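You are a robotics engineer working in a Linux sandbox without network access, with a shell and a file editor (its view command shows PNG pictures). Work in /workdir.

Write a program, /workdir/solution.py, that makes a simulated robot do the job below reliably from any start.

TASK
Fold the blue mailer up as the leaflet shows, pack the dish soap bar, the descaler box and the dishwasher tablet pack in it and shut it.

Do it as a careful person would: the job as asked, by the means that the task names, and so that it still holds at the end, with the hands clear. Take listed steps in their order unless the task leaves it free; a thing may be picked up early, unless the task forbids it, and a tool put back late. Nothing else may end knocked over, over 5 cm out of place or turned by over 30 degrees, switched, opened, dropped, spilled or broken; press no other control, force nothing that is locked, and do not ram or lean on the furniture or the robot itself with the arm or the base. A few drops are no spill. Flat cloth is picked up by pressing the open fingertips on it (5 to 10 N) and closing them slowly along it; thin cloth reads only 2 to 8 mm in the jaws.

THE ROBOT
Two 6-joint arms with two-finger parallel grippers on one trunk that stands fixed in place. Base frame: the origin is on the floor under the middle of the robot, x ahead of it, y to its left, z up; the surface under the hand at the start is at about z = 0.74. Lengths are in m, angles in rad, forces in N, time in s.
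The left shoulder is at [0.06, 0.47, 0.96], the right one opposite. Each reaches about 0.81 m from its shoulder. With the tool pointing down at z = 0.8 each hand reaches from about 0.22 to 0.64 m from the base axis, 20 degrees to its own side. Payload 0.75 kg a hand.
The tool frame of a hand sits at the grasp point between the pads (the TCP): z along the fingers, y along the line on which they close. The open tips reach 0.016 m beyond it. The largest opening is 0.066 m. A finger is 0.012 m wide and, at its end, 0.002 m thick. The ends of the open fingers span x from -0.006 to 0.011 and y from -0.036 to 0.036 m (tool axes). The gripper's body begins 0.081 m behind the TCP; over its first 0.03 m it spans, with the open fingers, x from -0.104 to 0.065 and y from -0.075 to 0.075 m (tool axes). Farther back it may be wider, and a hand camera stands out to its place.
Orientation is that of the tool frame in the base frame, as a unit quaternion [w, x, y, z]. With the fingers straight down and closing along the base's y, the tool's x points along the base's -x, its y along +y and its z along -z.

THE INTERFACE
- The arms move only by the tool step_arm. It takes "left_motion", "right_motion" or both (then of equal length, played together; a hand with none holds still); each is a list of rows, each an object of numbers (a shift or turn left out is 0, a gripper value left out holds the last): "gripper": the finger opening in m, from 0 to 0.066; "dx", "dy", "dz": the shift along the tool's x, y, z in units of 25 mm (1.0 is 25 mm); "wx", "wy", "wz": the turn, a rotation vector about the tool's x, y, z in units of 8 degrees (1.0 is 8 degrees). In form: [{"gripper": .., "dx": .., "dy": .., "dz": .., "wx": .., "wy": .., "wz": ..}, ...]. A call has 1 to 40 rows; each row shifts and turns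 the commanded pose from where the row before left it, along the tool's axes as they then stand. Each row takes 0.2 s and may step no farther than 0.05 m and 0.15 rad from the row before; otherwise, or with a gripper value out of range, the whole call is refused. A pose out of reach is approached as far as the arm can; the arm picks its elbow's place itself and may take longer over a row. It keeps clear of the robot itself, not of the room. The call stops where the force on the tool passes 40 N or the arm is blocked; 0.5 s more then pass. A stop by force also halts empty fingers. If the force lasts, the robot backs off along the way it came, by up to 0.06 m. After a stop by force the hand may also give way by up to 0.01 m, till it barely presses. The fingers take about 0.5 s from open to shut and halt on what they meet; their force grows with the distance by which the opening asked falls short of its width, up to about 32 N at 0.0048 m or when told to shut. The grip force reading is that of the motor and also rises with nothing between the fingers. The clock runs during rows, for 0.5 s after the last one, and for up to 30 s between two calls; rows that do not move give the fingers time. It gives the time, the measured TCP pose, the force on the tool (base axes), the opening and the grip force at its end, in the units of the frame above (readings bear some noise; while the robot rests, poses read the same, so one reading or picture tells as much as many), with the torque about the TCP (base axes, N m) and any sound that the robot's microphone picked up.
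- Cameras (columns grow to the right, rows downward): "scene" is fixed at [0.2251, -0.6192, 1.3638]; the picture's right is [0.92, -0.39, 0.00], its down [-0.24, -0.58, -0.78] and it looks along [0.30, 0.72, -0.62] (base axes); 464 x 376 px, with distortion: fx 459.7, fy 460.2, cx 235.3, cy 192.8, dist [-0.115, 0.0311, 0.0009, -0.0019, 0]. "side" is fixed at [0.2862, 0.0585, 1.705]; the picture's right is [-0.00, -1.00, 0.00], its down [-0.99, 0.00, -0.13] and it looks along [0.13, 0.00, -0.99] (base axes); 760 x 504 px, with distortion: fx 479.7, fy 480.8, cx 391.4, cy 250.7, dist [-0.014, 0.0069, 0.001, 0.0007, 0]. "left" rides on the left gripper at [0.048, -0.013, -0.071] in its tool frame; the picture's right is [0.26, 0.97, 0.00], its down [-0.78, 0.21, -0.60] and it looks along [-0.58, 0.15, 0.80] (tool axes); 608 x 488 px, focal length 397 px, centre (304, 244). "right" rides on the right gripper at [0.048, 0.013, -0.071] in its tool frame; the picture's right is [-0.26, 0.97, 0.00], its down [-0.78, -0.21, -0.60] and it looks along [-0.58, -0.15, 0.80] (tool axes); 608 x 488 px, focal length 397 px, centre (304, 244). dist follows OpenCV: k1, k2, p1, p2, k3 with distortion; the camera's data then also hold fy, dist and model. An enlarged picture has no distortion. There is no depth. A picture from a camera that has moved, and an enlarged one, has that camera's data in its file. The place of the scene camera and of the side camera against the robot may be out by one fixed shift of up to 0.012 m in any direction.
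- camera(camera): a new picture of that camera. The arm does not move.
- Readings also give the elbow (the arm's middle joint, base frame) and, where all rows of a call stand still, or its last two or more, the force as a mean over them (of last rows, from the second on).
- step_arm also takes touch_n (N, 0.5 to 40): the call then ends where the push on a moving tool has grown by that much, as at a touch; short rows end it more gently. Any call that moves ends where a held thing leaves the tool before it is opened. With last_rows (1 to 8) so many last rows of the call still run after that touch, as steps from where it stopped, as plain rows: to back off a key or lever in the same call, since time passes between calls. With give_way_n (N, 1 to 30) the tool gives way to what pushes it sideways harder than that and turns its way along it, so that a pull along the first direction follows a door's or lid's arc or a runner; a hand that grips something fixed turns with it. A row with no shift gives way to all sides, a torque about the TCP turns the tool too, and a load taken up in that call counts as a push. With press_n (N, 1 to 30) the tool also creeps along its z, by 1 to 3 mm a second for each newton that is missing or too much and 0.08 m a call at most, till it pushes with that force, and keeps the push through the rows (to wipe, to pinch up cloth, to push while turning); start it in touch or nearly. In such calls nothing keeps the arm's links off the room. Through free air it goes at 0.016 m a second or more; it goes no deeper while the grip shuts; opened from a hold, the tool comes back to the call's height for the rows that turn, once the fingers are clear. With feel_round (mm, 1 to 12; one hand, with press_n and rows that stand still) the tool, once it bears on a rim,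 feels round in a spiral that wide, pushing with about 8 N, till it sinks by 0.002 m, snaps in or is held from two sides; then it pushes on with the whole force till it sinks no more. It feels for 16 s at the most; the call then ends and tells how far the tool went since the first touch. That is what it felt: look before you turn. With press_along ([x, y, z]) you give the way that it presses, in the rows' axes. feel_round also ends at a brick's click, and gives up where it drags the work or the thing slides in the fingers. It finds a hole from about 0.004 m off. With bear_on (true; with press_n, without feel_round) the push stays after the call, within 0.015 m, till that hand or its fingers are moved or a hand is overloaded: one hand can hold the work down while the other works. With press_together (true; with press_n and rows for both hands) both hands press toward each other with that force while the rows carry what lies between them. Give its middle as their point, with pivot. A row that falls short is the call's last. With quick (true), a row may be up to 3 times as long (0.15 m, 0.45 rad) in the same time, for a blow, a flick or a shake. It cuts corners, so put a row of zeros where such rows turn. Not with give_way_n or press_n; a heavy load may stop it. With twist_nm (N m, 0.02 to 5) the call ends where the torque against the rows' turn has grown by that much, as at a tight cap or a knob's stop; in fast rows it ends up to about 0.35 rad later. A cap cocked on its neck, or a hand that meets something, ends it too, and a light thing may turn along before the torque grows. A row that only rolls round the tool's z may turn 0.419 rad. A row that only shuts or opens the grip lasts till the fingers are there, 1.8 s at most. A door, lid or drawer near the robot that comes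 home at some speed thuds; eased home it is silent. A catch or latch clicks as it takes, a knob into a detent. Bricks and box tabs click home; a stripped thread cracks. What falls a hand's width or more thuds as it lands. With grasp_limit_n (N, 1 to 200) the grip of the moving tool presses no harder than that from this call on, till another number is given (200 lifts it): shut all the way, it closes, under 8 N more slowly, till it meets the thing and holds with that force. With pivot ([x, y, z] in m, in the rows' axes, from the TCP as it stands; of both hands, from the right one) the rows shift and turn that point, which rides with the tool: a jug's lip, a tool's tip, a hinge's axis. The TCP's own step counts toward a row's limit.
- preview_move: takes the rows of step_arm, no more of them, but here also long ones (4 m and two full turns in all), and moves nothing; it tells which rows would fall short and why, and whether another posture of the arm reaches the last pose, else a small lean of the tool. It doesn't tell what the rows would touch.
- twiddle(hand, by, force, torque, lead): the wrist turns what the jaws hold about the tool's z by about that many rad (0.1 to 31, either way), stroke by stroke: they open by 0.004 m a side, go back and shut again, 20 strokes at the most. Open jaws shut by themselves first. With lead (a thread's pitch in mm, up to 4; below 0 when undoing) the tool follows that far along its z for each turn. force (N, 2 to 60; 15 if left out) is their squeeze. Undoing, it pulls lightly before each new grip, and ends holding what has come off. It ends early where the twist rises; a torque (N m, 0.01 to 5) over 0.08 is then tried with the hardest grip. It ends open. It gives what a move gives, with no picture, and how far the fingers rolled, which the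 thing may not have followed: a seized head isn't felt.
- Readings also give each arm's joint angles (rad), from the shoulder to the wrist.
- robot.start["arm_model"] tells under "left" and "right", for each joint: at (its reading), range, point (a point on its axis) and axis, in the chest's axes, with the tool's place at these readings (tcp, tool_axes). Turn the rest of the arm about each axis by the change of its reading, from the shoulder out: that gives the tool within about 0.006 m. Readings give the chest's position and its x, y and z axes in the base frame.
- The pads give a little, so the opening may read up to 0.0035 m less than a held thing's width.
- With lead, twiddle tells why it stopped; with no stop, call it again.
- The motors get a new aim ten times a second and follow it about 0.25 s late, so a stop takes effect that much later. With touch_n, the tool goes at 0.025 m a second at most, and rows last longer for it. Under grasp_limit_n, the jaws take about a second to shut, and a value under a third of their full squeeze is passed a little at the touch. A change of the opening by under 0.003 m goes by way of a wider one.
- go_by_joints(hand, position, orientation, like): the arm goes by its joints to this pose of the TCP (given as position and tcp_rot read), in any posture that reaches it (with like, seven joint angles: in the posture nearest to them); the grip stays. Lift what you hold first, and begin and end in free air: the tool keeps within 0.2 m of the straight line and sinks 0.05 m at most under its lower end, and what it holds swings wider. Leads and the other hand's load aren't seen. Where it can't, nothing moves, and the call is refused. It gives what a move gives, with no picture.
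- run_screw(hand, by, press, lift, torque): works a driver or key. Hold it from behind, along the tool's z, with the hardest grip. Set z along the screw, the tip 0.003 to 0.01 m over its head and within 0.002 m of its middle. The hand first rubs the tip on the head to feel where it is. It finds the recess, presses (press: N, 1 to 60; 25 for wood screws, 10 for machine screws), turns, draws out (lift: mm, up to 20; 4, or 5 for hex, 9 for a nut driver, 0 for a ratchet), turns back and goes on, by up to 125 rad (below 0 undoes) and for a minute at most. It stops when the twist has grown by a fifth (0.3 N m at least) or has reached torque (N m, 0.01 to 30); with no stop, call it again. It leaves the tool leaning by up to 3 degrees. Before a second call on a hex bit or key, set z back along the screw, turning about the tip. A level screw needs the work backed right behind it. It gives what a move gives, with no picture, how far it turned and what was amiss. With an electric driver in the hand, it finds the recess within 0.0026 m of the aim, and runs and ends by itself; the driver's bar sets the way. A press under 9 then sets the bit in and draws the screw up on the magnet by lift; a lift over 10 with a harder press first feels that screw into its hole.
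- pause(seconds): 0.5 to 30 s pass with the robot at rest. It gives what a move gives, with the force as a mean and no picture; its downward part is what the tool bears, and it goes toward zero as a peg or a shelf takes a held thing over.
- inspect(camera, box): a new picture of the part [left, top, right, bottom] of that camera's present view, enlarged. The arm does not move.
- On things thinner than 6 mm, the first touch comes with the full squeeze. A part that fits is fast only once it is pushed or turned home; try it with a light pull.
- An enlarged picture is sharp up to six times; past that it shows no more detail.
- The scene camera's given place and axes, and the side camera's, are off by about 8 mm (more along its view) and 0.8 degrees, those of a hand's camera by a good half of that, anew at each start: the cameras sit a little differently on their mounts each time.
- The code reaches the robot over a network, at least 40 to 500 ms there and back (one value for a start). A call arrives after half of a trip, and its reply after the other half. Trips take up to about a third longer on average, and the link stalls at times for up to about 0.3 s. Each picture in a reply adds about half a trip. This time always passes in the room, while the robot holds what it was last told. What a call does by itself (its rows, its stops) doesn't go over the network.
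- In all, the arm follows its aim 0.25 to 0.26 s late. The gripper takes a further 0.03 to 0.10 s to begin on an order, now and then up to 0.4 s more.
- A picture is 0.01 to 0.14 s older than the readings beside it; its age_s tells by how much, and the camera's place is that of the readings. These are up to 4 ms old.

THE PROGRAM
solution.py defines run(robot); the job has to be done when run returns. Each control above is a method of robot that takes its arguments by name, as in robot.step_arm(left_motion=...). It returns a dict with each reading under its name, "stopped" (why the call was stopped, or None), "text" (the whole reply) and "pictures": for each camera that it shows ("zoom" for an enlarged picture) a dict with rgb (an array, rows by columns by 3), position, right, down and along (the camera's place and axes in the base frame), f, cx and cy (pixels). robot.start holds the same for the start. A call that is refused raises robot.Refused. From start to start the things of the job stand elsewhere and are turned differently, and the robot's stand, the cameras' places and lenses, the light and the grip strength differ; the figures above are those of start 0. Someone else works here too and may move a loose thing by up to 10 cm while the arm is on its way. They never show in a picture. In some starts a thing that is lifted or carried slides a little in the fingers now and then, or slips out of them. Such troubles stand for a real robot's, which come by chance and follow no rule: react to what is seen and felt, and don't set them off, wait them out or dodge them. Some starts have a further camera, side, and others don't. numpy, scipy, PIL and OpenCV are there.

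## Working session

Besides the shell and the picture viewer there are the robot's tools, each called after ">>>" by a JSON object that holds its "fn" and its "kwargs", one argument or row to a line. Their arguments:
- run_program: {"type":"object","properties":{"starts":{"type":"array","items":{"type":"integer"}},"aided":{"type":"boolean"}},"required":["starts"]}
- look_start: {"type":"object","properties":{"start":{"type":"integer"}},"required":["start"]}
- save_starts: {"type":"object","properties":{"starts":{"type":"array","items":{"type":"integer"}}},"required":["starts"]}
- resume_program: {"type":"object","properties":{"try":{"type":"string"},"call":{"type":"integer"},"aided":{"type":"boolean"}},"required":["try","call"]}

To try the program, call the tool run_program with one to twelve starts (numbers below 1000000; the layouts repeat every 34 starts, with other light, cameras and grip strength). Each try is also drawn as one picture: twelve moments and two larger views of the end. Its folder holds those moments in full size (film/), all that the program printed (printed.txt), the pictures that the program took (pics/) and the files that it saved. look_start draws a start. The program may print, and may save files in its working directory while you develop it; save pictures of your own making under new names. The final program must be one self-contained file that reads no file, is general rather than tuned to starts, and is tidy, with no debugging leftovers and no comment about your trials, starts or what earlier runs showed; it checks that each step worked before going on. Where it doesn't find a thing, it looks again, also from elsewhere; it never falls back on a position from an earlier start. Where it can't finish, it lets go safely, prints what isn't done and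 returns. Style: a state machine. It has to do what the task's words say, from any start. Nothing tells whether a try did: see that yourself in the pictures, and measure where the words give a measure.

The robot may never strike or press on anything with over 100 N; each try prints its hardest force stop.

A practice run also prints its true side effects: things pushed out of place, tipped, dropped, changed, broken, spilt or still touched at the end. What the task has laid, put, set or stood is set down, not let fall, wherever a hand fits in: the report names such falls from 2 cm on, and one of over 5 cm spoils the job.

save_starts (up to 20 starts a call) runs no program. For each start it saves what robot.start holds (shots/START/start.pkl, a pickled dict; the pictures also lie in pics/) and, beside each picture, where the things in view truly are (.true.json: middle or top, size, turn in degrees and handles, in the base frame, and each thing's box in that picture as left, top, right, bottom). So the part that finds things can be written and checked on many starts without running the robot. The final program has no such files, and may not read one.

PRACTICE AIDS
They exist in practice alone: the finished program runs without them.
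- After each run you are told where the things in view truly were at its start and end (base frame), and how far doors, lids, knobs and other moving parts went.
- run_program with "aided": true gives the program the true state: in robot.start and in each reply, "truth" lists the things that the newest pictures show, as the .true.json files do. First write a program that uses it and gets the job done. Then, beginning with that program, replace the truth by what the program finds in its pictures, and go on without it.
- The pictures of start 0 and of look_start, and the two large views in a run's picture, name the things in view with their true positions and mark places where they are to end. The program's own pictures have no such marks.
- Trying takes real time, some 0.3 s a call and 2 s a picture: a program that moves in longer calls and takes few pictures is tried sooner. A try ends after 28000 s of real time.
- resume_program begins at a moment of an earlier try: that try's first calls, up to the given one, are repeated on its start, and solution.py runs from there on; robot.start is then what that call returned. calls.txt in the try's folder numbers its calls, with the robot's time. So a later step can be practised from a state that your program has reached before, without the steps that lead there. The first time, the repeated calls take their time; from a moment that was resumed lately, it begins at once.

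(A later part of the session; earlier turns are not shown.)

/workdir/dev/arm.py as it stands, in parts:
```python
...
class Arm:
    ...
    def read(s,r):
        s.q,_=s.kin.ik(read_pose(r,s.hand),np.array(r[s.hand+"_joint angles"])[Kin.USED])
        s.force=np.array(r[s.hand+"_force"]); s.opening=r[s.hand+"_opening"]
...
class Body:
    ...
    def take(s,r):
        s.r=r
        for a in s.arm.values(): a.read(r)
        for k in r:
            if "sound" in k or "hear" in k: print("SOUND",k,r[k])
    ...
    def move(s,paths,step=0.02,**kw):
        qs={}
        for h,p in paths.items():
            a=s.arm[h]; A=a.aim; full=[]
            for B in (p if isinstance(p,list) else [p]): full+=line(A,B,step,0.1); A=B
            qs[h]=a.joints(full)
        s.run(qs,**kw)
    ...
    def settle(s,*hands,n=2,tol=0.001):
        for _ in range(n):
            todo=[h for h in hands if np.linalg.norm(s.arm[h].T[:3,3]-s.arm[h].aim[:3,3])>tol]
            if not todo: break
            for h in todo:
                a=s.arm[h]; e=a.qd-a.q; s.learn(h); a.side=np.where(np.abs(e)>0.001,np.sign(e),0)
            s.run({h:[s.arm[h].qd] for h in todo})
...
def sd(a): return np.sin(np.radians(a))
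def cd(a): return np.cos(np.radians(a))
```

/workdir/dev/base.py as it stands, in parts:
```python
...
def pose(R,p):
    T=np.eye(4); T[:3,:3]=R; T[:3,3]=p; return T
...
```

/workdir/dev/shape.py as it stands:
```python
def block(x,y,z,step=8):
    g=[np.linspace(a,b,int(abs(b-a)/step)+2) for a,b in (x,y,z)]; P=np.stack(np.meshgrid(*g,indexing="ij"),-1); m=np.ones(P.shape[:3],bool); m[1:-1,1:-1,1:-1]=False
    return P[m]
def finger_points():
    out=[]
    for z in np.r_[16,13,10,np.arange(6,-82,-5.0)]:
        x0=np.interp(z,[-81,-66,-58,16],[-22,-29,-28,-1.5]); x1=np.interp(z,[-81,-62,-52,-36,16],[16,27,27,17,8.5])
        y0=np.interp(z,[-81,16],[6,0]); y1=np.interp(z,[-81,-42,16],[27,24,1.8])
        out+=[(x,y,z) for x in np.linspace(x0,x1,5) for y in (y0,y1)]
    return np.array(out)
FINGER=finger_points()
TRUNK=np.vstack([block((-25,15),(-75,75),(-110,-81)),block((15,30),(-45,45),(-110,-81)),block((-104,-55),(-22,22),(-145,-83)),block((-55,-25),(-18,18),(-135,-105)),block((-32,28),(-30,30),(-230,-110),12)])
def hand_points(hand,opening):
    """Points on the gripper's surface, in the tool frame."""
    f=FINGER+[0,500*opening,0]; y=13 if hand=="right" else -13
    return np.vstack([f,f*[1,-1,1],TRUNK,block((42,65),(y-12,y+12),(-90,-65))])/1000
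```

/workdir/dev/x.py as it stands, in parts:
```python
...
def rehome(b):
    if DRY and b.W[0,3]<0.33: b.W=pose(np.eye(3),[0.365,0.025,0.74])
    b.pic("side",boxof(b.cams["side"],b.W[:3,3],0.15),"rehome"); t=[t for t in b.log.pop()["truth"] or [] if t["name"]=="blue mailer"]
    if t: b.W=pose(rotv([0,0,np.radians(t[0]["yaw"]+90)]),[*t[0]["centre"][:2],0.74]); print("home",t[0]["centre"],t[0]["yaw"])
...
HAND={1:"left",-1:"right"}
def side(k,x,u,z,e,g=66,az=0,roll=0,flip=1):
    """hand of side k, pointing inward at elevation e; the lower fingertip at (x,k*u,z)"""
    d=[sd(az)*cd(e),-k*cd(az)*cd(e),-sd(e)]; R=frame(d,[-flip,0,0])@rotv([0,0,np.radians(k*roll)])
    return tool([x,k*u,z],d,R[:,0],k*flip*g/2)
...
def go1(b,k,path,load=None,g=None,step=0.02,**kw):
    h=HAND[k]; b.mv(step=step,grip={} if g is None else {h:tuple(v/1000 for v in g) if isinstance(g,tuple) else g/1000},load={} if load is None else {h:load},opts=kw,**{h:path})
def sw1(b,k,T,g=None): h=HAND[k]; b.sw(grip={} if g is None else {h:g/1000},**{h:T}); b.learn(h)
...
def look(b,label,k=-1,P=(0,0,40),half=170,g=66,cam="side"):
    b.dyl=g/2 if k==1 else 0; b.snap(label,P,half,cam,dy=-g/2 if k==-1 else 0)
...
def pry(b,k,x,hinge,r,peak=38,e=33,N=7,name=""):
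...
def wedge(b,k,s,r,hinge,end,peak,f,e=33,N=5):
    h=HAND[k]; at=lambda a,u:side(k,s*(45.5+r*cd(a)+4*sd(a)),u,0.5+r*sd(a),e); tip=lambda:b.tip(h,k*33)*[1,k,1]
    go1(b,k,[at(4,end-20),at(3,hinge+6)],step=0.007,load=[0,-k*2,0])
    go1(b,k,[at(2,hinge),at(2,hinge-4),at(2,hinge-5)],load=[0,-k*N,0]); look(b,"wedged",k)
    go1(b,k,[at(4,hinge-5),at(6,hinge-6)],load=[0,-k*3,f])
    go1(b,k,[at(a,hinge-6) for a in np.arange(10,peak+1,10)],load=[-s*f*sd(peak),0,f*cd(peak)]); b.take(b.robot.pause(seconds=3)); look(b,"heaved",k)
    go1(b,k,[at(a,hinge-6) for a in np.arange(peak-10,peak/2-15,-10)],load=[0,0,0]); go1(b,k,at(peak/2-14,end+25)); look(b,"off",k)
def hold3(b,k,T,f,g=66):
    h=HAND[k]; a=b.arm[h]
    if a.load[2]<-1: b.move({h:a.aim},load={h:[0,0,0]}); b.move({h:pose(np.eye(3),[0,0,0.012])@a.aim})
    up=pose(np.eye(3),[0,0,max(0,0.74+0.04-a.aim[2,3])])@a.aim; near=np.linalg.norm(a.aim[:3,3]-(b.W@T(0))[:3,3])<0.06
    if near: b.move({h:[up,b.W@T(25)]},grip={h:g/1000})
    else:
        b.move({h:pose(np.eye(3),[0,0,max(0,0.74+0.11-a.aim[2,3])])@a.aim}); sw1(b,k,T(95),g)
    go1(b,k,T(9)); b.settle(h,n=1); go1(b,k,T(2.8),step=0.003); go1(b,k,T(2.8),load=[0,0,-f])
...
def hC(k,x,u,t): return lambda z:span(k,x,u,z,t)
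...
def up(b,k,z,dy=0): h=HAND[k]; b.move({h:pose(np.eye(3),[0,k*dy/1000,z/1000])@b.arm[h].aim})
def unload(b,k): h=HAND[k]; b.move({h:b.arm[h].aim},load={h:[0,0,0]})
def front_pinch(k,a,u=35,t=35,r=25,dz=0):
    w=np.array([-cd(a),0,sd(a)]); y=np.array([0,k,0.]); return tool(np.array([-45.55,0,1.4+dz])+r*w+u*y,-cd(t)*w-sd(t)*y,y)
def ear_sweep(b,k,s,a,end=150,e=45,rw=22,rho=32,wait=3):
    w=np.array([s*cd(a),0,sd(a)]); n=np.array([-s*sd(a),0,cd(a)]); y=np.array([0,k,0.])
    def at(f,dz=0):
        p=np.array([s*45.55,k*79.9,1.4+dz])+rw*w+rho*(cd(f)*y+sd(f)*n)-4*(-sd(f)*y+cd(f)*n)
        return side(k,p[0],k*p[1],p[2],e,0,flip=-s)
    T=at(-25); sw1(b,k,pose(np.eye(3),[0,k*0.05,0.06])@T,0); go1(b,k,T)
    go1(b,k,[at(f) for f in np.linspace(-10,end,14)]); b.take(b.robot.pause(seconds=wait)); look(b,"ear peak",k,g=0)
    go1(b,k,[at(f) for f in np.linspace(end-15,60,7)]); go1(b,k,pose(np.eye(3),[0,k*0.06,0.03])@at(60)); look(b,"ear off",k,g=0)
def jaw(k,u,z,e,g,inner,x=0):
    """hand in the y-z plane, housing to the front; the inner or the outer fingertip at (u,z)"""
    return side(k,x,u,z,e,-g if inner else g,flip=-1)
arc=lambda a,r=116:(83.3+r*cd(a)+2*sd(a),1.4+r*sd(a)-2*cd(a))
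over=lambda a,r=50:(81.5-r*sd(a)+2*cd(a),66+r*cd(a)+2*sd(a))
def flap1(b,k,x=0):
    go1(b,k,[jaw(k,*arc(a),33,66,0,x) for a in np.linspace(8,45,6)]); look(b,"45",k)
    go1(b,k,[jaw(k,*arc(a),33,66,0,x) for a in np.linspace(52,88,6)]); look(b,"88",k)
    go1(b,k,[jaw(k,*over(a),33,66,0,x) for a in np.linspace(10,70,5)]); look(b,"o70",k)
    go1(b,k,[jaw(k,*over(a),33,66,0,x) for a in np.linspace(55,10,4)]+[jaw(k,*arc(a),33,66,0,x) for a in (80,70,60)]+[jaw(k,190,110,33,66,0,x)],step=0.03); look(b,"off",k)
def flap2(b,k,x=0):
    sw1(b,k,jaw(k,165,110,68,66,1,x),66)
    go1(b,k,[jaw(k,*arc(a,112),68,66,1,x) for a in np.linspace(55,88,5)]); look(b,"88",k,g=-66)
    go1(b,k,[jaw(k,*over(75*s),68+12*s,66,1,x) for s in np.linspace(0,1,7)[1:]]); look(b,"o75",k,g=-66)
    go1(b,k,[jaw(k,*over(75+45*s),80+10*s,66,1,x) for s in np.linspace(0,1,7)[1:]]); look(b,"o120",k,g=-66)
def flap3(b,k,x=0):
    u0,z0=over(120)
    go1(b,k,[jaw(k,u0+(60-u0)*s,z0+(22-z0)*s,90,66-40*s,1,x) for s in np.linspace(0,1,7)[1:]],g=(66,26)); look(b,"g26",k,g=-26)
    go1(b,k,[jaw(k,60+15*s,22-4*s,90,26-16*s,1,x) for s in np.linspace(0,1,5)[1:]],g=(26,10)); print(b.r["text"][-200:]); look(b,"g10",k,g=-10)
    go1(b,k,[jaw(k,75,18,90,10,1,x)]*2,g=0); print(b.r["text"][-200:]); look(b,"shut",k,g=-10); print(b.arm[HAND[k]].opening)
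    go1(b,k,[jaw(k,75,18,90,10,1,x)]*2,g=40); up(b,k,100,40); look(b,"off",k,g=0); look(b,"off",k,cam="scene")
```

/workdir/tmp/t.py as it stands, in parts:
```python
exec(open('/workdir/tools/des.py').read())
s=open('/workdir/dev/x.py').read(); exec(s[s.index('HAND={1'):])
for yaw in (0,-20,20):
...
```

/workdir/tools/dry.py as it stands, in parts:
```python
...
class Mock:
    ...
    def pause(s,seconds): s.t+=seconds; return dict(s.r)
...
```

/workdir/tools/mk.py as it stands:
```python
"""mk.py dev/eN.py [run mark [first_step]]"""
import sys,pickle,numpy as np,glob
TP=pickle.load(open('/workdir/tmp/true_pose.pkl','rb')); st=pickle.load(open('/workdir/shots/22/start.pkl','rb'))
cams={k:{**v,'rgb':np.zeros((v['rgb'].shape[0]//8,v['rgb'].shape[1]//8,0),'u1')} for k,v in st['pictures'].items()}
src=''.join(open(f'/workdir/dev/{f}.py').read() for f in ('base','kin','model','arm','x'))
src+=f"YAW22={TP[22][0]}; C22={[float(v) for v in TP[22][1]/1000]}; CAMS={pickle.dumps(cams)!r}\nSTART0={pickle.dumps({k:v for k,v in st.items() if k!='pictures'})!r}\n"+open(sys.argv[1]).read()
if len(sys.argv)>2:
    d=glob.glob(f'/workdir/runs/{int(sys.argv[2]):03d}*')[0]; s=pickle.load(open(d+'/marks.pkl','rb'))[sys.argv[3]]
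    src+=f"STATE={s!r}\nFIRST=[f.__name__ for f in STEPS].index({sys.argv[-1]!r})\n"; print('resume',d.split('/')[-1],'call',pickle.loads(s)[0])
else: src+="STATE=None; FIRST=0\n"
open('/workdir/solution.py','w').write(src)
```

View /workdir/tmp/a.png

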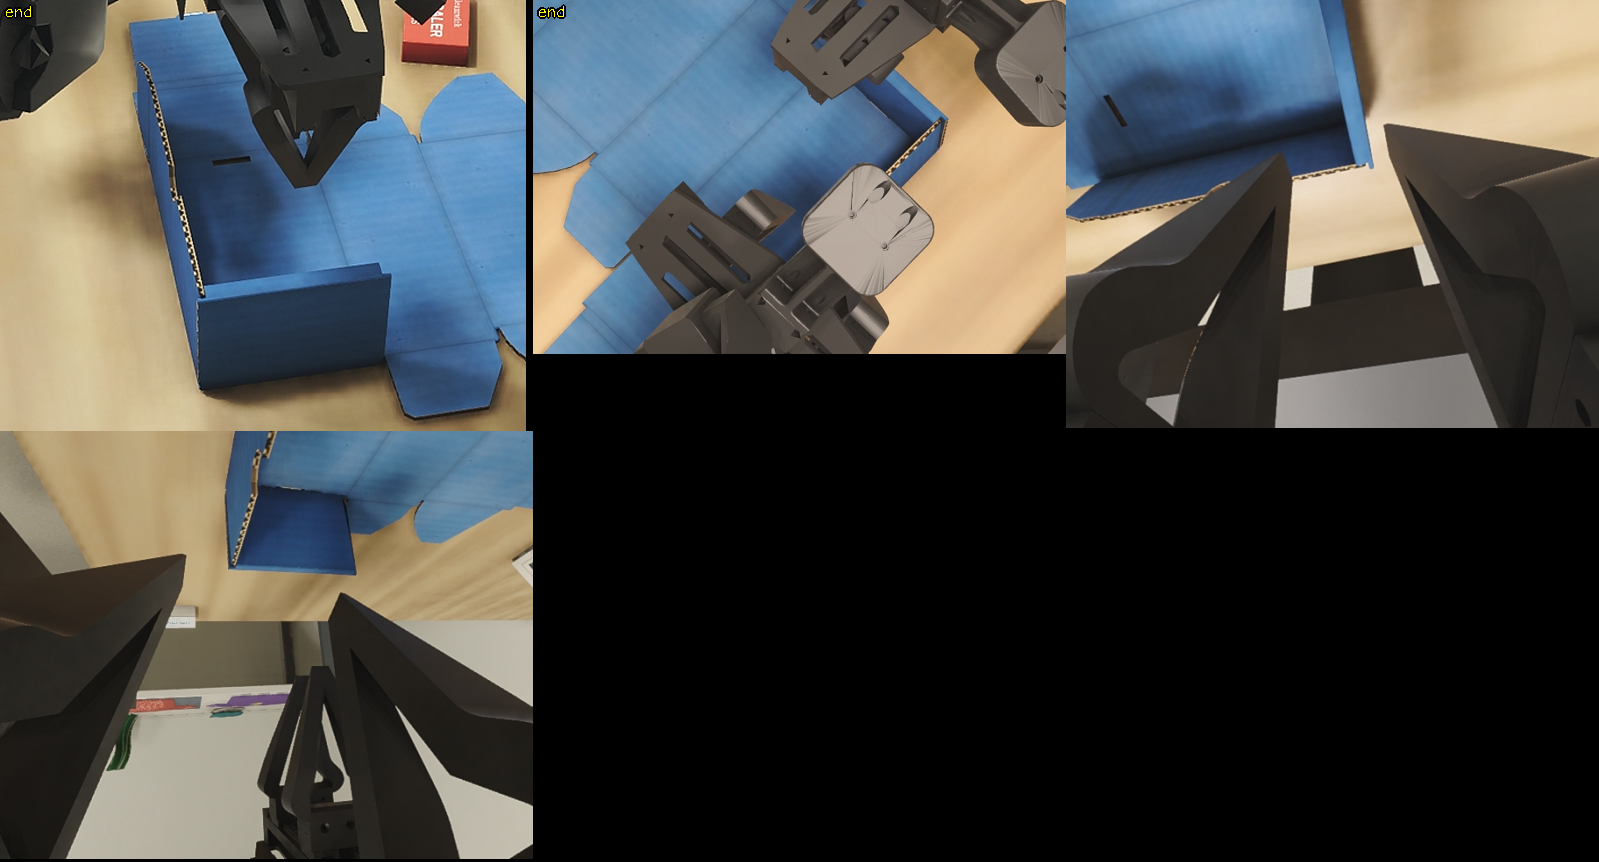

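```bash
cd /workdir
python3 - <<'E'
s=open('dev/x.py').read()
s=s[:s.index("def flap3(b,k")]
s+='''def flap3(b,k,x=0):
    u0,z0=over(120); h=HAND[k]
    go1(b,k,[jaw(k,u0+(60-u0)*s,z0+(32-z0)*s,90,66-40*s,1,x) for s in np.linspace(0,1,7)[1:]],g=(66,26))
    go1(b,k,[jaw(k,75,28,90,10,1,x)]*2,g=0,grasp_limit_n=10); look(b,"shut",k,g=-10)
    for z,f in ((24,8),(20,12),(16,16)):
        go1(b,k,[jaw(k,75,z,90,10,1,x)]*2,load=[0,0,-f]); heard=b.r.get("heard"); look(b,"push",k,g=-10)
        if heard: break
    b.move({h:b.arm[h].T},load={h:[0,0,-5]},grip={h:0.0},grasp_limit_n=200)
'''
open('dev/x.py','w').write(s)
E
cat > dev/e14.py <<'E'
def front1(b):
    sw1(b,-1,side(-1,-72,135,60,33),66); hold3(b,1,hC(1,12,5,28),19); rehome(b); pry(b,-1,-72,79.9,41,name="right front ear"); wedge(b,-1,-1,50,79.9,121,80,3)
def pinch(b):
    unload(b,1); up(b,1,70); rehome(b); dx=lambda x:pose(np.eye(3),[x/1000,0,0])
    sw1(b,1,dx(-12)@front_pinch(1,85,r=85,u=70),66); go1(b,1,dx(-12)@front_pinch(1,85,r=16,u=30)); b.settle("left",n=1); look(b,"wide",1)
    go1(b,1,[dx(-12*(1-s))@front_pinch(1,85,r=16,u=30) for s in np.linspace(0,1,7)[1:]],g=(66,0)); look(b,"pinched",1,g=0); go1(b,1,front_pinch(1,88,r=14,u=30),load=[0,0,-10]); look(b,"pressed",1,g=0); rehome(b)
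def ear(b):
    ear_sweep(b,-1,-1,86)
def fork(b):
    sw1(b,-1,jaw(-1,240,80,33,66,0),66); go1(b,1,front_pinch(1,80,r=14,u=30,dz=45),load=[0,0,0]); go1(b,-1,[jaw(-1,240,7,33,66,0,-10),jaw(-1,199,7,33,66,0,-10)]); look(b,"fork",-1)
    go1(b,1,front_pinch(1,88,r=14,u=30),load=[0,0,0]);  go1(b,1,front_pinch(1,88,r=14,u=30),load=[0,0,-10]); look(b,"down",-1); rehome(b)
def r1(b): flap1(b,-1)
def r2(b): flap2(b,-1); flap3(b,-1)
def r4(b):
    go1(b,1,[front_pinch(1,90,r=14,u=30)]*2,load=[5,0,-3],g=0); look(b,"to 90"); go1(b,1,[front_pinch(1,88,r=14,u=30)]*2,g=66,load=[0,0,0]); look(b,"let go")
    up(b,1,100); go1(b,-1,[jaw(-1,75,25,90,10,1)]*2,g=30,load=[0,0,0]); up(b,-1,100); look(b,"end",cam="scene",half=110); b.take(b.robot.pause(seconds=10)); look(b,"end",half=110)
STEPS=[front1,pinch,ear,fork,r1,r2,r4]
E
python3 tools/mk.py dev/e14.py 21 hold front1 && python3 tools/dry.py
```

```text
resume 021_start22 call 19

dry ok 55 calls 111 s  call 44 ['r2:480', 'flap2:457'] gap 1 plate 62 low 12
  call 45 ['r2:480', 'flap3:460'] gap 1 plate 62 low 12
  call 46 ['r2:480', 'flap3:461'] gap 6 plate 62 low 12
  call 47 ['r2:480', 'flap3:463'] gap 10 plate 62 low 12
  call 48 ['r2:480', 'flap3:463'] gap 13 plate 62 low 12
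  call 55 ['r4:483', 'up:431'] gap 9 plate 77 low 45
```

```bash
cd /workdir; sed -i 's/r=16,u=30/r=16,u=45/g; s/r=14,u=30/r=14,u=45/g; s/r=85,u=70/r=85,u=85/' dev/e14.py; python3 tools/mk.py dev/e14.py 21 hold front1 && python3 tools/dry.py
```

```text
resume 021_start22 call 19

dry ok 55 calls 111 s  call 44 ['r2:480', 'flap2:457'] gap 9 plate 62 low 12
  call 45 ['r2:480', 'flap3:460'] gap 9 plate 62 low 12
```

>>> {"fn": "resume_program", "kwargs": {
  "try": "021_start22",
  "call": 19,
  "aided": true
}}

```text
start 22: the program ran to its end; ended at 148 s after 94 calls; force stops 0; side effects: parcel right side is still touched; parcel right inner is still touched; picture: runs/036_start22/film.png
truly, at the start (base frame, m): blue mailer middle [0.305, 0.025, 0.741], turned -91.0 degrees; dish soap bar middle [0.287, 0.337, 0.749], turned -31.0 degrees; blue mailer inside top [0.309, 0.025, 0.743], turned -91.0 degrees; descaler box middle [0.521, 0.192, 0.748], turned -110.0 degrees; dishwasher tablet pack middle [0.476, -0.189, 0.748], turned -54.0 degrees; vent tube middle [0.442, 0.425, 0.8], turned -90.0 degrees; vent tube middle [0.372, 0.425, 0.8], turned -90.0 degrees; vent tube middle [0.512, 0.425, 0.8], turned -90.0 degrees; blue mailer right wall top middle [0.303, -0.125, 0.741], turned to -0.0 degrees (shut 90.0, open 0.0); blue mailer right outer wall middle [0.304, -0.09, 0.741], turned to -0.0 degrees (shut 90.0, open 0.0); blue mailer right back ear middle [0.379, -0.075, 0.741], turned to 0.0 degrees (shut 90.0, open 0.0); blue mailer right inner wall middle [0.303, -0.159, 0.741], turned to -0.0 degrees (shut 90.0, open 0.0); blue mailer right front ear middle [0.229, -0.074, 0.741], turned to -0.0 degrees (shut 90.0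, open 0.0); blue mailer right lid wing middle [0.456, -0.071, 0.741], turned to 0.0 degrees (shut 90.0, open 0.0); blue mailer back wall middle [0.382, 0.024, 0.741], turned to -0.0 degrees (shut 90.0, open 0.0); blue mailer front wall middle [0.228, 0.026, 0.741], turned to 0.0 degrees (shut 90.0, open 0.0)
truly, at the end (base frame, m): blue mailer middle [0.357, 0.007, 0.815], turned -87.0 degrees; dish soap bar middle [0.287, 0.337, 0.749], turned -31.0 degrees; blue mailer inside top [0.361, 0.007, 0.816], turned -87.0 degrees; descaler box middle [0.521, 0.196, 0.748], turned -110.0 degrees; dishwasher tablet pack middle [0.258, -0.302, 0.748], turned 0.0 degrees; blue mailer right inner wall middle [0.368, -0.042, 0.874], turned to 85.5 degrees (shut 90.0, open 0.0); blue mailer right outer wall middle [0.368, -0.065, 0.872], turned to 84.5 degrees (shut 90.0, open 0.0); blue mailer right wall top middle [0.374, -0.054, 0.902], turned to 63.9 degrees (shut 90.0, open 0.0); blue mailer right front ear middle [0.324, -0.058, 0.883], turned to 86.0 degrees (shut 90.0, open 0.0); blue mailer left front ear middle [0.297, 0.11, 0.819], turned to 0.0 degrees (shut 90.0, open 0.0); blue mailer front wall middle [0.301, 0.016, 0.852], turned to 58.0 degrees (shut 90.0, open 0.0); blue mailer right back ear middle [0.436, -0.088, 0.831], turned to 0.1 degrees (shut 90.0, open 0.0); blue mailer left outer wall middle [0.351, 0.116, 0.779], turned to 0.7 degrees (shut 90.0, open 0.0); blue mailer back wall middle [0.432, 0.006, 0.799], turned to -0.0 degrees (shut 90.0, open 0.0); blue mailer left wall top middle [0.349, 0.149, 0.768], turned to 0.5 degrees (shut 90.0, open 0.0); blue mailer left back ear middle [0.426, 0.1, 0.769], turned to 0.8 degrees (shut 90.0, open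 0.0)
truly, parts that move: blue mailer right wall top turns from 90 (shut) to 0 (open) degrees: -0 at the start, -0 to 91.9 on the way, 63.9 at the end; blue mailer right outer wall turns from 90 (shut) to 0 (open) degrees: -0 at the start, -0 to 90.4 on the way, 84.5 at the end; blue mailer right back ear turns from 90 (shut) to 0 (open) degrees: 0 at the start, 0 to 0.1 on the way, 0.1 at the end; blue mailer right inner wall turns from 90 (shut) to 0 (open) degrees: -0 at the start, -0 to 110.5 on the way, 85.5 at the end; blue mailer right front ear turns from 90 (shut) to 0 (open) degrees: -0 at the start, -0 to 141.6 on the way, 86 at the end; blue mailer right lid wing turns from 90 (shut) to 0 (open) degrees: 0 at the start, 0 to 0.1 on the way, 0.1 at the end; blue mailer back wall turns from 90 (shut) to 0 (open) degrees: -0 at the start, -0.2 to 3 on the way, -0 at the end; blue mailer front wall turns from 90 (shut) to 0 (open) degrees: 0 at the start, 0 to 88 on the way, 58 at the end
8 43 18 / -3 3 4 R -93 -127 51 / 1 2 -2 | M[1 0 1] y-1 t0 Rfront ear=15 front=80
pressed L -47 44 16 / -1 -2 10 R -93 -127 51 / 1 2 -2 | M[1 0 1] y-1 t0 Rfront ear=15 front=81
home [0.363, 0.027, 0.741] -91.0
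ear peak L -47 45 14 / -1 -1 9 R -21 -56 25 / 0 -3 2 | M[1 2 1] y0 t0 Rfront ear=142 front=82
ear off L -47 45 13 / -0 -1 9 R -21 -158 56 / 3 1 -3 | M[1 2 1] y0 t0 Rfront ear=81 front=82
fork L -48 45 60 / 2 -1 -2 R -10 -165 61 / -2 -1 2 | M[-1  1 39] y-1 t12 Rfront ear=81 back=3 front=65
down L -47 46 13 / -1 -1 9 R -10 -165 60 / -2 -1 2 | M[0 1 1] y-1 t0 Rfront ear=81 Rinner=2 Router=4 Rtop=2 front=82
home [0.363, 0.028, 0.741] -91.0
45 L -47 45 13 / -2 -1 9 R 1 -133 135 / -1 -1 -3 | M[1 1 1] y0 t0 Rfront ear=81 Rinner=7 Router=36 Rtop=8 front=82
88 L -47 45 13 / -1 -0 8 R 2 -56 171 / -2 -3 1 | M[1 1 1] y0 t0 Rfront ear=87 Rinner=7 Router=79 Rtop=8 front=82
o70 L -47 45 13 / -2 0 10 R 2 -0 142 / -2 -2 3 | M[1 1 1] y0 t0 Rfront ear=90 Rinner=14 Router=90 Rtop=53 front=82
off L -47 45 13 / -1 1 9 R 1 -152 165 / 2 2 -1 | M[1 1 1] y0 t0 Rfront ear=81 Router=45 Rtop=24 front=82
88 L -47 45 12 / -2 0 9 R -1 -153 88 / -3 -3 0 | M[1 1 1] y0 t0 Rfront ear=85 Rinner=2 Router=73 Rtop=28 front=82
o75 L -47 45 12 / -2 -1 9 R 1 -99 70 / -3 -5 2 | M[1 1 1] y0 t0 Rfront ear=90 Rinner=11 Router=90 Rtop=61 front=82
o120 L -47 45 12 / -1 -0 8 R 1 -102 45 / -2 -3 2 | M[1 1 1] y0 t0 Rfront ear=89 Rinner=26 Router=89 Rtop=92 front=82
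shut L -47 45 12 / -1 0 7 R -3 -79 28 / 3 7 0 | M[0 0 1] y-1 t0 Rfront ear=89 Rinner=74 Router=89 Rtop=90 front=82
push L -47 45 12 / -1 -3 8 R -3 -80 27 / -0 3 13 | M[0 0 1] y-1 t0 Rfront ear=89 Rinner=76 Router=89 Rtop=89 front=82
push L -47 45 12 / -1 -1 8 R -3 -79 24 / -1 2 19 | M[0 0 1] y-1 t0 Rfront ear=89 Rinner=76 Router=89 Rtop=89 front=82
push L -47 45 12 / -1 -1 7 R -3 -79 22 / -1 2 23 | M[0 0 1] y-1 t0 Rfront ear=89 Rinner=76 Router=89 Rtop=89 front=82
to 90 L -37 51 12 / -6 1 2 R 1 -42 25 / 2 -1 -0 | M[7 4 3] y-4 t0 Rfront ear=89 Rinner=110 Router=90 Rtop=70 front=83
let go L -45 46 16 / 2 -3 -2 R -2 -40 25 / -0 -1 0 | M[0 7 3] y-1 t1 Rfront ear=89 Rinner=110 Router=90 Rtop=70 front=83
end L -46 45 117 / -1 0 -2 R -0 -47 123 / -0 0 -2 | M[ -7 -21  72] y3 t21 Rfront ear=86 Rinner=86 Router=84 Rtop=64 front=58
end L -45 43 120 / -0 -1 -2 R 1 -46 127 / 1 1 -1 | M[ -6 -21  75] y3 t22 Rfront ear=86 Rinner=86 Router=84 Rtop=64 front=58
marks {'front1': 19, 'pinch': 49, 'ear': 61, 'fork': 69, 'r1': 77, 'r2': 85, 'r4': 103, 'end': 113}
```

```bash
cd /workdir; python3 - <<'E'
s=open('dev/x.py').read()
s=s.replace('''go1(b,k,[jaw(k,75,28,90,10,1,x)]*2,g=0,grasp_limit_n=10); look(b,"shut",k,g=-10)''','''go1(b,k,[jaw(k,75,28,90,10,1,x)]*2,g=0,grasp_limit_n=200); look(b,"shut",k,g=-10); print(b.arm[h].opening,b.r["right_gripper_force"])
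    go1(b,k,[jaw(k,75,28,90,10,1,x)]*2,g=0,grasp_limit_n=10); print(b.arm[h].opening,b.r["right_gripper_force"])''')
open('dev/x.py','w').write(s)
E
sed -i 's/\*2,g=30,load=\[0,0,0\]); up(b,-1,100)/*2,g=50,load=[0,0,0]); up(b,-1,100)/' dev/e14.py; python3 tools/mk.py dev/e14.py 36 r2
```

```text
resume 036_start22 call 85
```

>>> {"fn": "resume_program", "kwargs": {
  "try": "036_start22",
  "call": 85,
  "aided": true
}}

```text
start 22: the program ran to its end; ended at 148 s after 29 calls; force stops 1, the hardest at 40 N; side effects: none; picture: runs/037_start22/film.png
truly, at the start (base frame, m): blue mailer middle [0.305, 0.025, 0.741], turned -91.0 degrees; dish soap bar middle [0.287, 0.337, 0.749], turned -31.0 degrees; blue mailer inside top [0.309, 0.025, 0.743], turned -91.0 degrees; descaler box middle [0.521, 0.192, 0.748], turned -110.0 degrees; dishwasher tablet pack middle [0.476, -0.189, 0.748], turned -54.0 degrees; vent tube middle [0.442, 0.425, 0.8], turned -90.0 degrees; vent tube middle [0.372, 0.425, 0.8], turned -90.0 degrees; vent tube middle [0.512, 0.425, 0.8], turned -90.0 degrees; blue mailer right wall top middle [0.303, -0.125, 0.741], turned to -0.0 degrees (shut 90.0, open 0.0); blue mailer right outer wall middle [0.304, -0.09, 0.741], turned to -0.0 degrees (shut 90.0, open 0.0); blue mailer right back ear middle [0.379, -0.075, 0.741], turned to 0.0 degrees (shut 90.0, open 0.0); blue mailer right inner wall middle [0.303, -0.159, 0.741], turned to -0.0 degrees (shut 90.0, open 0.0); blue mailer right front ear middle [0.229, -0.074, 0.741], turned to -0.0 degrees (shut 90.0, open 0.0); blue mailer right lid wing middle [0.456, -0.071, 0.741], turned to 0.0 degrees (shut 90.0, open 0.0); blue mailer back wall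 middle [0.382, 0.024, 0.741], turned to -0.0 degrees (shut 90.0, open 0.0); blue mailer front wall middle [0.228, 0.026, 0.741], turned to 0.0 degrees (shut 90.0, open 0.0)
truly, at the end (base frame, m): blue mailer middle [0.365, 0.04, 0.742], turned -90.0 degrees; dish soap bar middle [0.287, 0.337, 0.749], turned -31.0 degrees; blue mailer inside top [0.369, 0.04, 0.743], turned -90.0 degrees; descaler box middle [0.52, 0.203, 0.748], turned -108.0 degrees; dishwasher tablet pack middle [0.258, -0.302, 0.748], turned 0.0 degrees; blue mailer right outer wall middle [0.364, -0.075, 0.742], turned to 0.0 degrees (shut 90.0, open 0.0); blue mailer right wall top middle [0.364, -0.11, 0.742], turned to 0.5 degrees (shut 90.0, open 0.0); blue mailer right back ear middle [0.439, -0.06, 0.742], turned to 0.2 degrees (shut 90.0, open 0.0); blue mailer right front ear middle [0.289, -0.059, 0.742], turned to 0.2 degrees (shut 90.0, open 0.0); blue mailer right inner wall middle [0.363, -0.144, 0.742], turned to -0.0 degrees (shut 90.0, open 0.0); blue mailer front wall middle [0.288, 0.04, 0.742], turned to 0.1 degrees (shut 90.0, open 0.0); blue mailer left front ear middle [0.29, 0.14, 0.742], turned to 0.0 degrees (shut 90.0, open 0.0); blue mailer left outer wall middle [0.365, 0.155, 0.742], turned to -0.0 degrees (shut 90.0, open 0.0); blue mailer back wall middle [0.442, 0.039, 0.742], turned to -0.0 degrees (shut 90.0, open 0.0); blue mailer right lid wing middle [0.516, -0.056, 0.742], turned to 0.1 degrees (shut 90.0, open 0.0); blue mailer left wall top middle [0.366, 0.19, 0.742], turned to 0.6 degrees (shut 90.0, open 0.0)
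truly, parts that move: blue mailer right wall top turns from 90 (shut) to 0 (open) degrees: -0 at the start, -0 to 0.7 on the way, 0.5 at the end; blue mailer right outer wall turns from 90 (shut) to 0 (open) degrees: -0 at the start, -0 to 0.1 on the way, 0 at the end; blue mailer right back ear turns from 90 (shut) to 0 (open) degrees: 0 at the start, 0 to 0.2 on the way, 0.2 at the end; blue mailer right inner wall turns from 90 (shut) to 0 (open) degrees: -0 at the start, -0 to -0 on the way, -0 at the end; blue mailer right front ear turns from 90 (shut) to 0 (open) degrees: -0 at the start, -0 to 0.3 on the way, 0.2 at the end; blue mailer right lid wing turns from 90 (shut) to 0 (open) degrees: 0 at the start, 0 to 0.1 on the way, 0.1 at the end; blue mailer back wall turns from 90 (shut) to 0 (open) degrees: -0 at the start, -0 to -0 on the way, -0 at the end; blue mailer front wall turns from 90 (shut) to 0 (open) degrees: 0 at the start, 0 to 0.3 on the way, 0.1 at the end
88 L -42 30 32 / -0 0 1 R 3 -160 87 / -4 -3 -0 | M[-2 -1  2] y-1 t0
o75 L -42 30 32 / 0 0 2 R 6 -107 68 / -3 -4 -0 | M[-2 -1  2] y-1 t0
o120 L -42 30 32 / -1 -0 1 R 6 -112 41 / -2 -4 0 | M[-2 -1  2] y-1 t0
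shut L -42 31 32 / 0 1 0 R 6 -93 25 / 3 4 -2 | M[-2 -1  2] y-1 t0
0.0 22.5
0.0 22.5
push L -42 31 32 / -0 -1 1 R 3 -99 10 / 1 1 1 | M[-2 -1  2] y-1 t0
push L -42 31 32 / 0 0 1 R 1 -102 3 / 0 0 1 | M[-2 -1  2] y-1 t0
push L -42 31 32 / -0 0 0 R 1 -102 2 / 0 -1 14 | M[-2 -1  1] y-1 t0
to 90 L -19 41 37 / -2 0 -1 R 2 -65 1 / -1 3 10 | M[-2 -2  1] y-1 t0
let go L -39 26 45 / 2 -1 -3 R 2 -65 1 / -1 3 10 | M[-2 -2  1] y-1 t0
end L -44 30 145 / 0 -0 -3 R 8 -56 123 / -1 -0 -2 | M[ 2 12  2] y0 t0
end L -43 29 148 / 1 -1 -1 R 8 -55 127 / 1 1 -2 | M[ 2 12  2] y0 t0
marks {'r2': 85, 'r4': 104, 'end': 114}
```

```bash
cd /workdir; python3 - <<'E'
s=open('dev/x.py').read()
for l in ("45","88","o70","o75"): s=s.replace('; look(b,"%s",k)'%l,'').replace('; look(b,"%s",k,g=-66)'%l,'')
open('dev/x.py','w').write(s)
E
python3 tools/mk.py dev/e14.py 21 hold front1
```

```text
resume 021_start22 call 19
```

>>> {"fn": "resume_program", "kwargs": {
  "try": "021_start22",
  "call": 19,
  "aided": true
}}

```text
start 22: the program ran to its end; ended at 150 s after 90 calls; force stops 0; side effects: none; picture: runs/038_start22/film.png
truly, at the start (base frame, m): blue mailer middle [0.305, 0.025, 0.741], turned -91.0 degrees; dish soap bar middle [0.287, 0.337, 0.749], turned -31.0 degrees; blue mailer inside top [0.309, 0.025, 0.743], turned -91.0 degrees; descaler box middle [0.521, 0.192, 0.748], turned -110.0 degrees; dishwasher tablet pack middle [0.476, -0.189, 0.748], turned -54.0 degrees; vent tube middle [0.442, 0.425, 0.8], turned -90.0 degrees; vent tube middle [0.372, 0.425, 0.8], turned -90.0 degrees; vent tube middle [0.512, 0.425, 0.8], turned -90.0 degrees; blue mailer right wall top middle [0.303, -0.125, 0.741], turned to -0.0 degrees (shut 90.0, open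 0.0); blue mailer right outer wall middle [0.304, -0.09, 0.741], turned to -0.0 degrees (shut 90.0, open 0.0); blue mailer right back ear middle [0.379, -0.075, 0.741], turned to 0.0 degrees (shut 90.0, open 0.0); blue mailer right inner wall middle [0.303, -0.159, 0.741], turned to -0.0 degrees (shut 90.0, open 0.0); blue mailer right front ear middle [0.229, -0.074, 0.741], turned to -0.0 degrees (shut 90.0, open 0.0); blue mailer right lid wing middle [0.456, -0.071, 0.741], turned to 0.0 degrees (shut 90.0, open 0.0); blue mailer back wall middle [0.382, 0.024, 0.741], turned to -0.0 degrees (shut 90.0, open 0.0); blue mailer front wall middle [0.228, 0.026, 0.741], turned to 0.0 degrees (shut 90.0, open 0.0)
truly, at the end (base frame, m): blue mailer middle [0.36, 0.031, 0.742], turned -91.0 degrees; dish soap bar middle [0.287, 0.337, 0.749], turned -31.0 degrees; blue mailer inside top [0.364, 0.03, 0.743], turned -91.0 degrees; descaler box middle [0.521, 0.195, 0.748], turned -110.0 degrees; dishwasher tablet pack middle [0.258, -0.302, 0.748], turned 0.0 degrees; blue mailer right inner wall middle [0.359, -0.062, 0.806], turned to 62.8 degrees (shut 90.0, open 0.0); blue mailer right wall top middle [0.358, -0.092, 0.794], turned to 49.9 degrees (shut 90.0, open 0.0); blue mailer right front ear middle [0.308, -0.053, 0.777], turned to 76.7 degrees (shut 90.0, open 0.0); blue mailer right outer wall middle [0.358, -0.073, 0.766], turned to 51.0 degrees (shut 90.0, open 0.0); blue mailer front wall middle [0.294, 0.032, 0.765], turned to 48.1 degrees (shut 90.0, open 0.0); blue mailer left front ear middle [0.297, 0.131, 0.764], turned to 0.0 degrees (shut 90.0, open 0.0); blue mailer left outer wall middle [0.362, 0.146, 0.742], turned to 0.4 degrees (shut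 90.0, open 0.0); blue mailer right back ear middle [0.434, -0.07, 0.742], turned to 0.1 degrees (shut 90.0, open 0.0); blue mailer left wall top middle [0.363, 0.18, 0.742], turned to 0.6 degrees (shut 90.0, open 0.0); blue mailer back wall middle [0.438, 0.029, 0.742], turned to -0.1 degrees (shut 90.0, open 0.0); blue mailer left back ear middle [0.438, 0.129, 0.742], turned to 1.0 degrees (shut 90.0, open 0.0)
truly, parts that move: blue mailer right wall top turns from 90 (shut) to 0 (open) degrees: -0 at the start, -0 to 91.8 on the way, 49.9 at the end; blue mailer right outer wall turns from 90 (shut) to 0 (open) degrees: -0 at the start, -0 to 90.4 on the way, 51 at the end; blue mailer right back ear turns from 90 (shut) to 0 (open) degrees: 0 at the start, 0 to 0.2 on the way, 0.1 at the end; blue mailer right inner wall turns from 90 (shut) to 0 (open) degrees: -0 at the start, -0 to 110.1 on the way, 62.8 at the end; blue mailer right front ear turns from 90 (shut) to 0 (open) degrees: -0 at the start, -0 to 141.3 on the way, 76.7 at the end; blue mailer right lid wing turns from 90 (shut) to 0 (open) degrees: 0 at the start, 0 to 0.2 on the way, 0.2 at the end; blue mailer back wall turns from 90 (shut) to 0 (open) degrees: -0 at the start, -0.1 to 3 on the way, -0.1 at the end; blue mailer front wall turns from 90 (shut) to 0 (open) degrees: 0 at the start, 0 to 88.1 on the way, 48.1 at the end
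=36
  down [-71.5 124.5   0.4] push [-72.1 119.3   0.6] [ 0.2 -9.   3.7] top [-73.6 109.5  26.2] [ 0.7 -4.1 -1.4] probe [-71.7 109.9   3.8] [-1.9 -2.5  1.3]
wedged L 14 6 5 / -1 -2 21 R -100 -74 1 / -0 -7 0 | M[0 1 1] y-1 t0 Rfront ear=28 front=6
heaved L 14 6 5 / 0 -2 20 R -54 -78 45 / -5 -1 -4 | M[0 2 1] y-1 t0 Rfront ear=24 front=88
off L 14 6 5 / -0 -2 22 R -91 -144 23 / 2 2 -3 | M[0 2 1] y-1 t0 Rfront ear=15 front=48
home [0.361, 0.026, 0.741] -91.0
wide L -26 43 20 / -2 1 2 R -92 -128 52 / 2 2 -3 | M[0 0 1] y-1 t0 Rfront ear=15 front=48
pinched L -47 44 19 / -2 2 5 R -92 -128 52 / 1 2 -2 | M[2 0 1] y-1 t0 Rfront ear=15 front=79
pressed L -47 44 16 / 1 -2 10 R -92 -128 52 / 0 1 -2 | M[2 0 1] y-1 t0 Rfront ear=15 front=81
home [0.363, 0.026, 0.741] -91.0
ear peak L -48 45 14 / -2 -0 8 R -22 -56 25 / -0 -2 1 | M[1 2 1] y0 t0 Rfront ear=141 front=81
ear off L -48 45 14 / -1 -1 8 R -22 -159 56 / 2 1 -3 | M[0 2 1] y0 t0 Rfront ear=80 front=81
fork L -48 45 60 / 3 -1 -3 R -12 -164 62 / -2 -1 1 | M[ 0  1 39] y-1 t12 Rfront ear=80 back=3 front=65
down L -48 46 13 / -2 2 10 R -11 -164 61 / -2 -1 2 | M[0 1 1] y-1 t0 Rfront ear=80 Rinner=2 Router=4 Rtop=2 front=82
home [0.363, 0.027, 0.741] -91.0
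off L -47 45 13 / -1 1 9 R 1 -152 165 / 2 1 -2 | M[1 1 1] y0 t0 Rfront ear=80 Router=45 Rtop=23 front=82
o120 L -47 45 12 / -0 -1 8 R 1 -102 45 / -3 -3 2 | M[1 1 1] y0 t0 Rfront ear=89 Rinner=25 Router=90 Rtop=92 front=82
shut L -47 46 12 / -1 -1 9 R -0 -79 33 / 3 6 1 | M[1 2 1] y0 t0 Rfront ear=89 Rinner=82 Router=89 Rtop=85 front=82
0.0158 31.3
0.0163 10.8
push L -47 46 12 / -1 -2 8 R 0 -79 32 / -2 -1 19 | M[1 2 1] y0 t0 Rfront ear=89 Rinner=82 Router=89 Rtop=84 front=82
push L -47 46 12 / -0 -0 8 R 1 -79 27 / -1 2 19 | M[1 2 1] y0 t0 Rfront ear=89 Rinner=82 Router=89 Rtop=84 front=82
push L -47 46 12 / -1 -0 8 R 1 -78 22 / 0 4 22 | M[1 2 1] y0 t0 Rfront ear=89 Rinner=82 Router=89 Rtop=84 front=82
to 90 L -38 52 13 / -6 0 2 R 2 -41 24 / 2 -1 -1 | M[7 5 3] y-3 t1 Rfront ear=89 Rinner=110 Router=90 Rtop=70 front=83
let go L -47 46 16 / 3 -2 -2 R 1 -40 24 / -1 -2 -0 | M[3 7 3] y-1 t1 Rfront ear=89 Rinner=110 Router=90 Rtop=70 front=83
end L -46 43 116 / 1 -0 -2 R -1 -48 124 / -0 -1 -2 | M[-3  4  2] y-1 t0 Rfront ear=77 Rinner=63 Router=51 Rtop=50 front=48
end L -45 42 119 / 1 -1 -2 R 1 -47 128 / 2 2 -1 | M[-3  4  2] y-1 t0 Rfront ear=77 Rinner=63 Router=51 Rtop=50 front=48
marks {'front1': 19, 'pinch': 49, 'ear': 61, 'fork': 69, 'r1': 77, 'r2': 82, 'r4': 99, 'end': 109}
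```

```bash
cd /workdir
python3 - <<'E'
s=open('dev/x.py').read()
s=s[:s.index("def flap2(b,k")]
s+='''def inner(a,r):
    """point on the outer face of the inner wall, rolled over by a, r from its crease"""
    t=np.interp(a,[0,60,120,165,180],[0,48,88,84,72]); return 83.3-6.85*sd(t)-r*sd(a)+2*cd(a),64.4+6.85*cd(t)+r*cd(a)+2*sd(a)
def flap2(b,k,x=0):
    sw1(b,k,jaw(k,172,116,68,66,1,x),66)
    go1(b,k,[jaw(k,*arc(a,121),68,66,1,x) for a in np.linspace(55,88,5)]+[jaw(k,*inner(75*s,53),68+12*s,66,1,x) for s in np.linspace(0,1,7)[1:]])
    go1(b,k,[jaw(k,*inner(75+45*s,54),80+10*s,66,1,x) for s in np.linspace(0,1,7)[1:]]); look(b,"o120",k,g=-66)
def flap3(b,k,x=0):
    h=HAND[k]; P=[inner(a,54) for a in (120,126,132,138,144,150,156,162)]; G=np.linspace(66,30,8)
    go1(b,k,[jaw(k,*p,90,g,1,x) for p,g in zip(P[1:],G[1:])],g=(66,30)); look(b,"g30",k,g=-30)
    for attempt in range(3):
        go1(b,k,[jaw(k,75,12,90,10,1,x)]*2,g=0,load=[0,0,0],grasp_limit_n=200); look(b,"shut",k,g=-10); print(b.arm[h].opening,b.r["right_gripper_force"]); heard=b.r.get("heard")
        for z,f in ((10,8),(7,13)):
            if heard: break
            go1(b,k,[jaw(k,75,z,90,10,1,x)]*2,g=0,load=[0,0,-f],grasp_limit_n=10); heard=b.r.get("heard"); look(b,"push",k,g=-10)
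        if heard: break
        go1(b,k,[jaw(k,73,12,90,16,1,x)]*2,g=16,load=[0,0,0])
    b.move({h:b.arm[h].T},load={h:[0,0,-5]},grip={h:0.0},grasp_limit_n=200)
'''
open('dev/x.py','w').write(s)
E
python3 tools/mk.py dev/e14.py 21 hold front1; python3 tools/dry.py
```

```text
resume 021_start22 call 19

dry ok 62 calls 119 s  call 43 ['r2:485', 'flap2:459'] gap 1 plate 62 low 12
  call 44 ['r2:485', 'flap3:462'] gap 2 plate 62 low 12
```

```bash
cd /workdir; sed -i 's/def front_pinch(k,a,u=35,t=35/def front_pinch(k,a,u=35,t=42/' dev/x.py; python3 tools/mk.py dev/e14.py 21 hold front1; python3 tools/dry.py
```

```text
resume 021_start22 call 19

dry ok 62 calls 119 s
```

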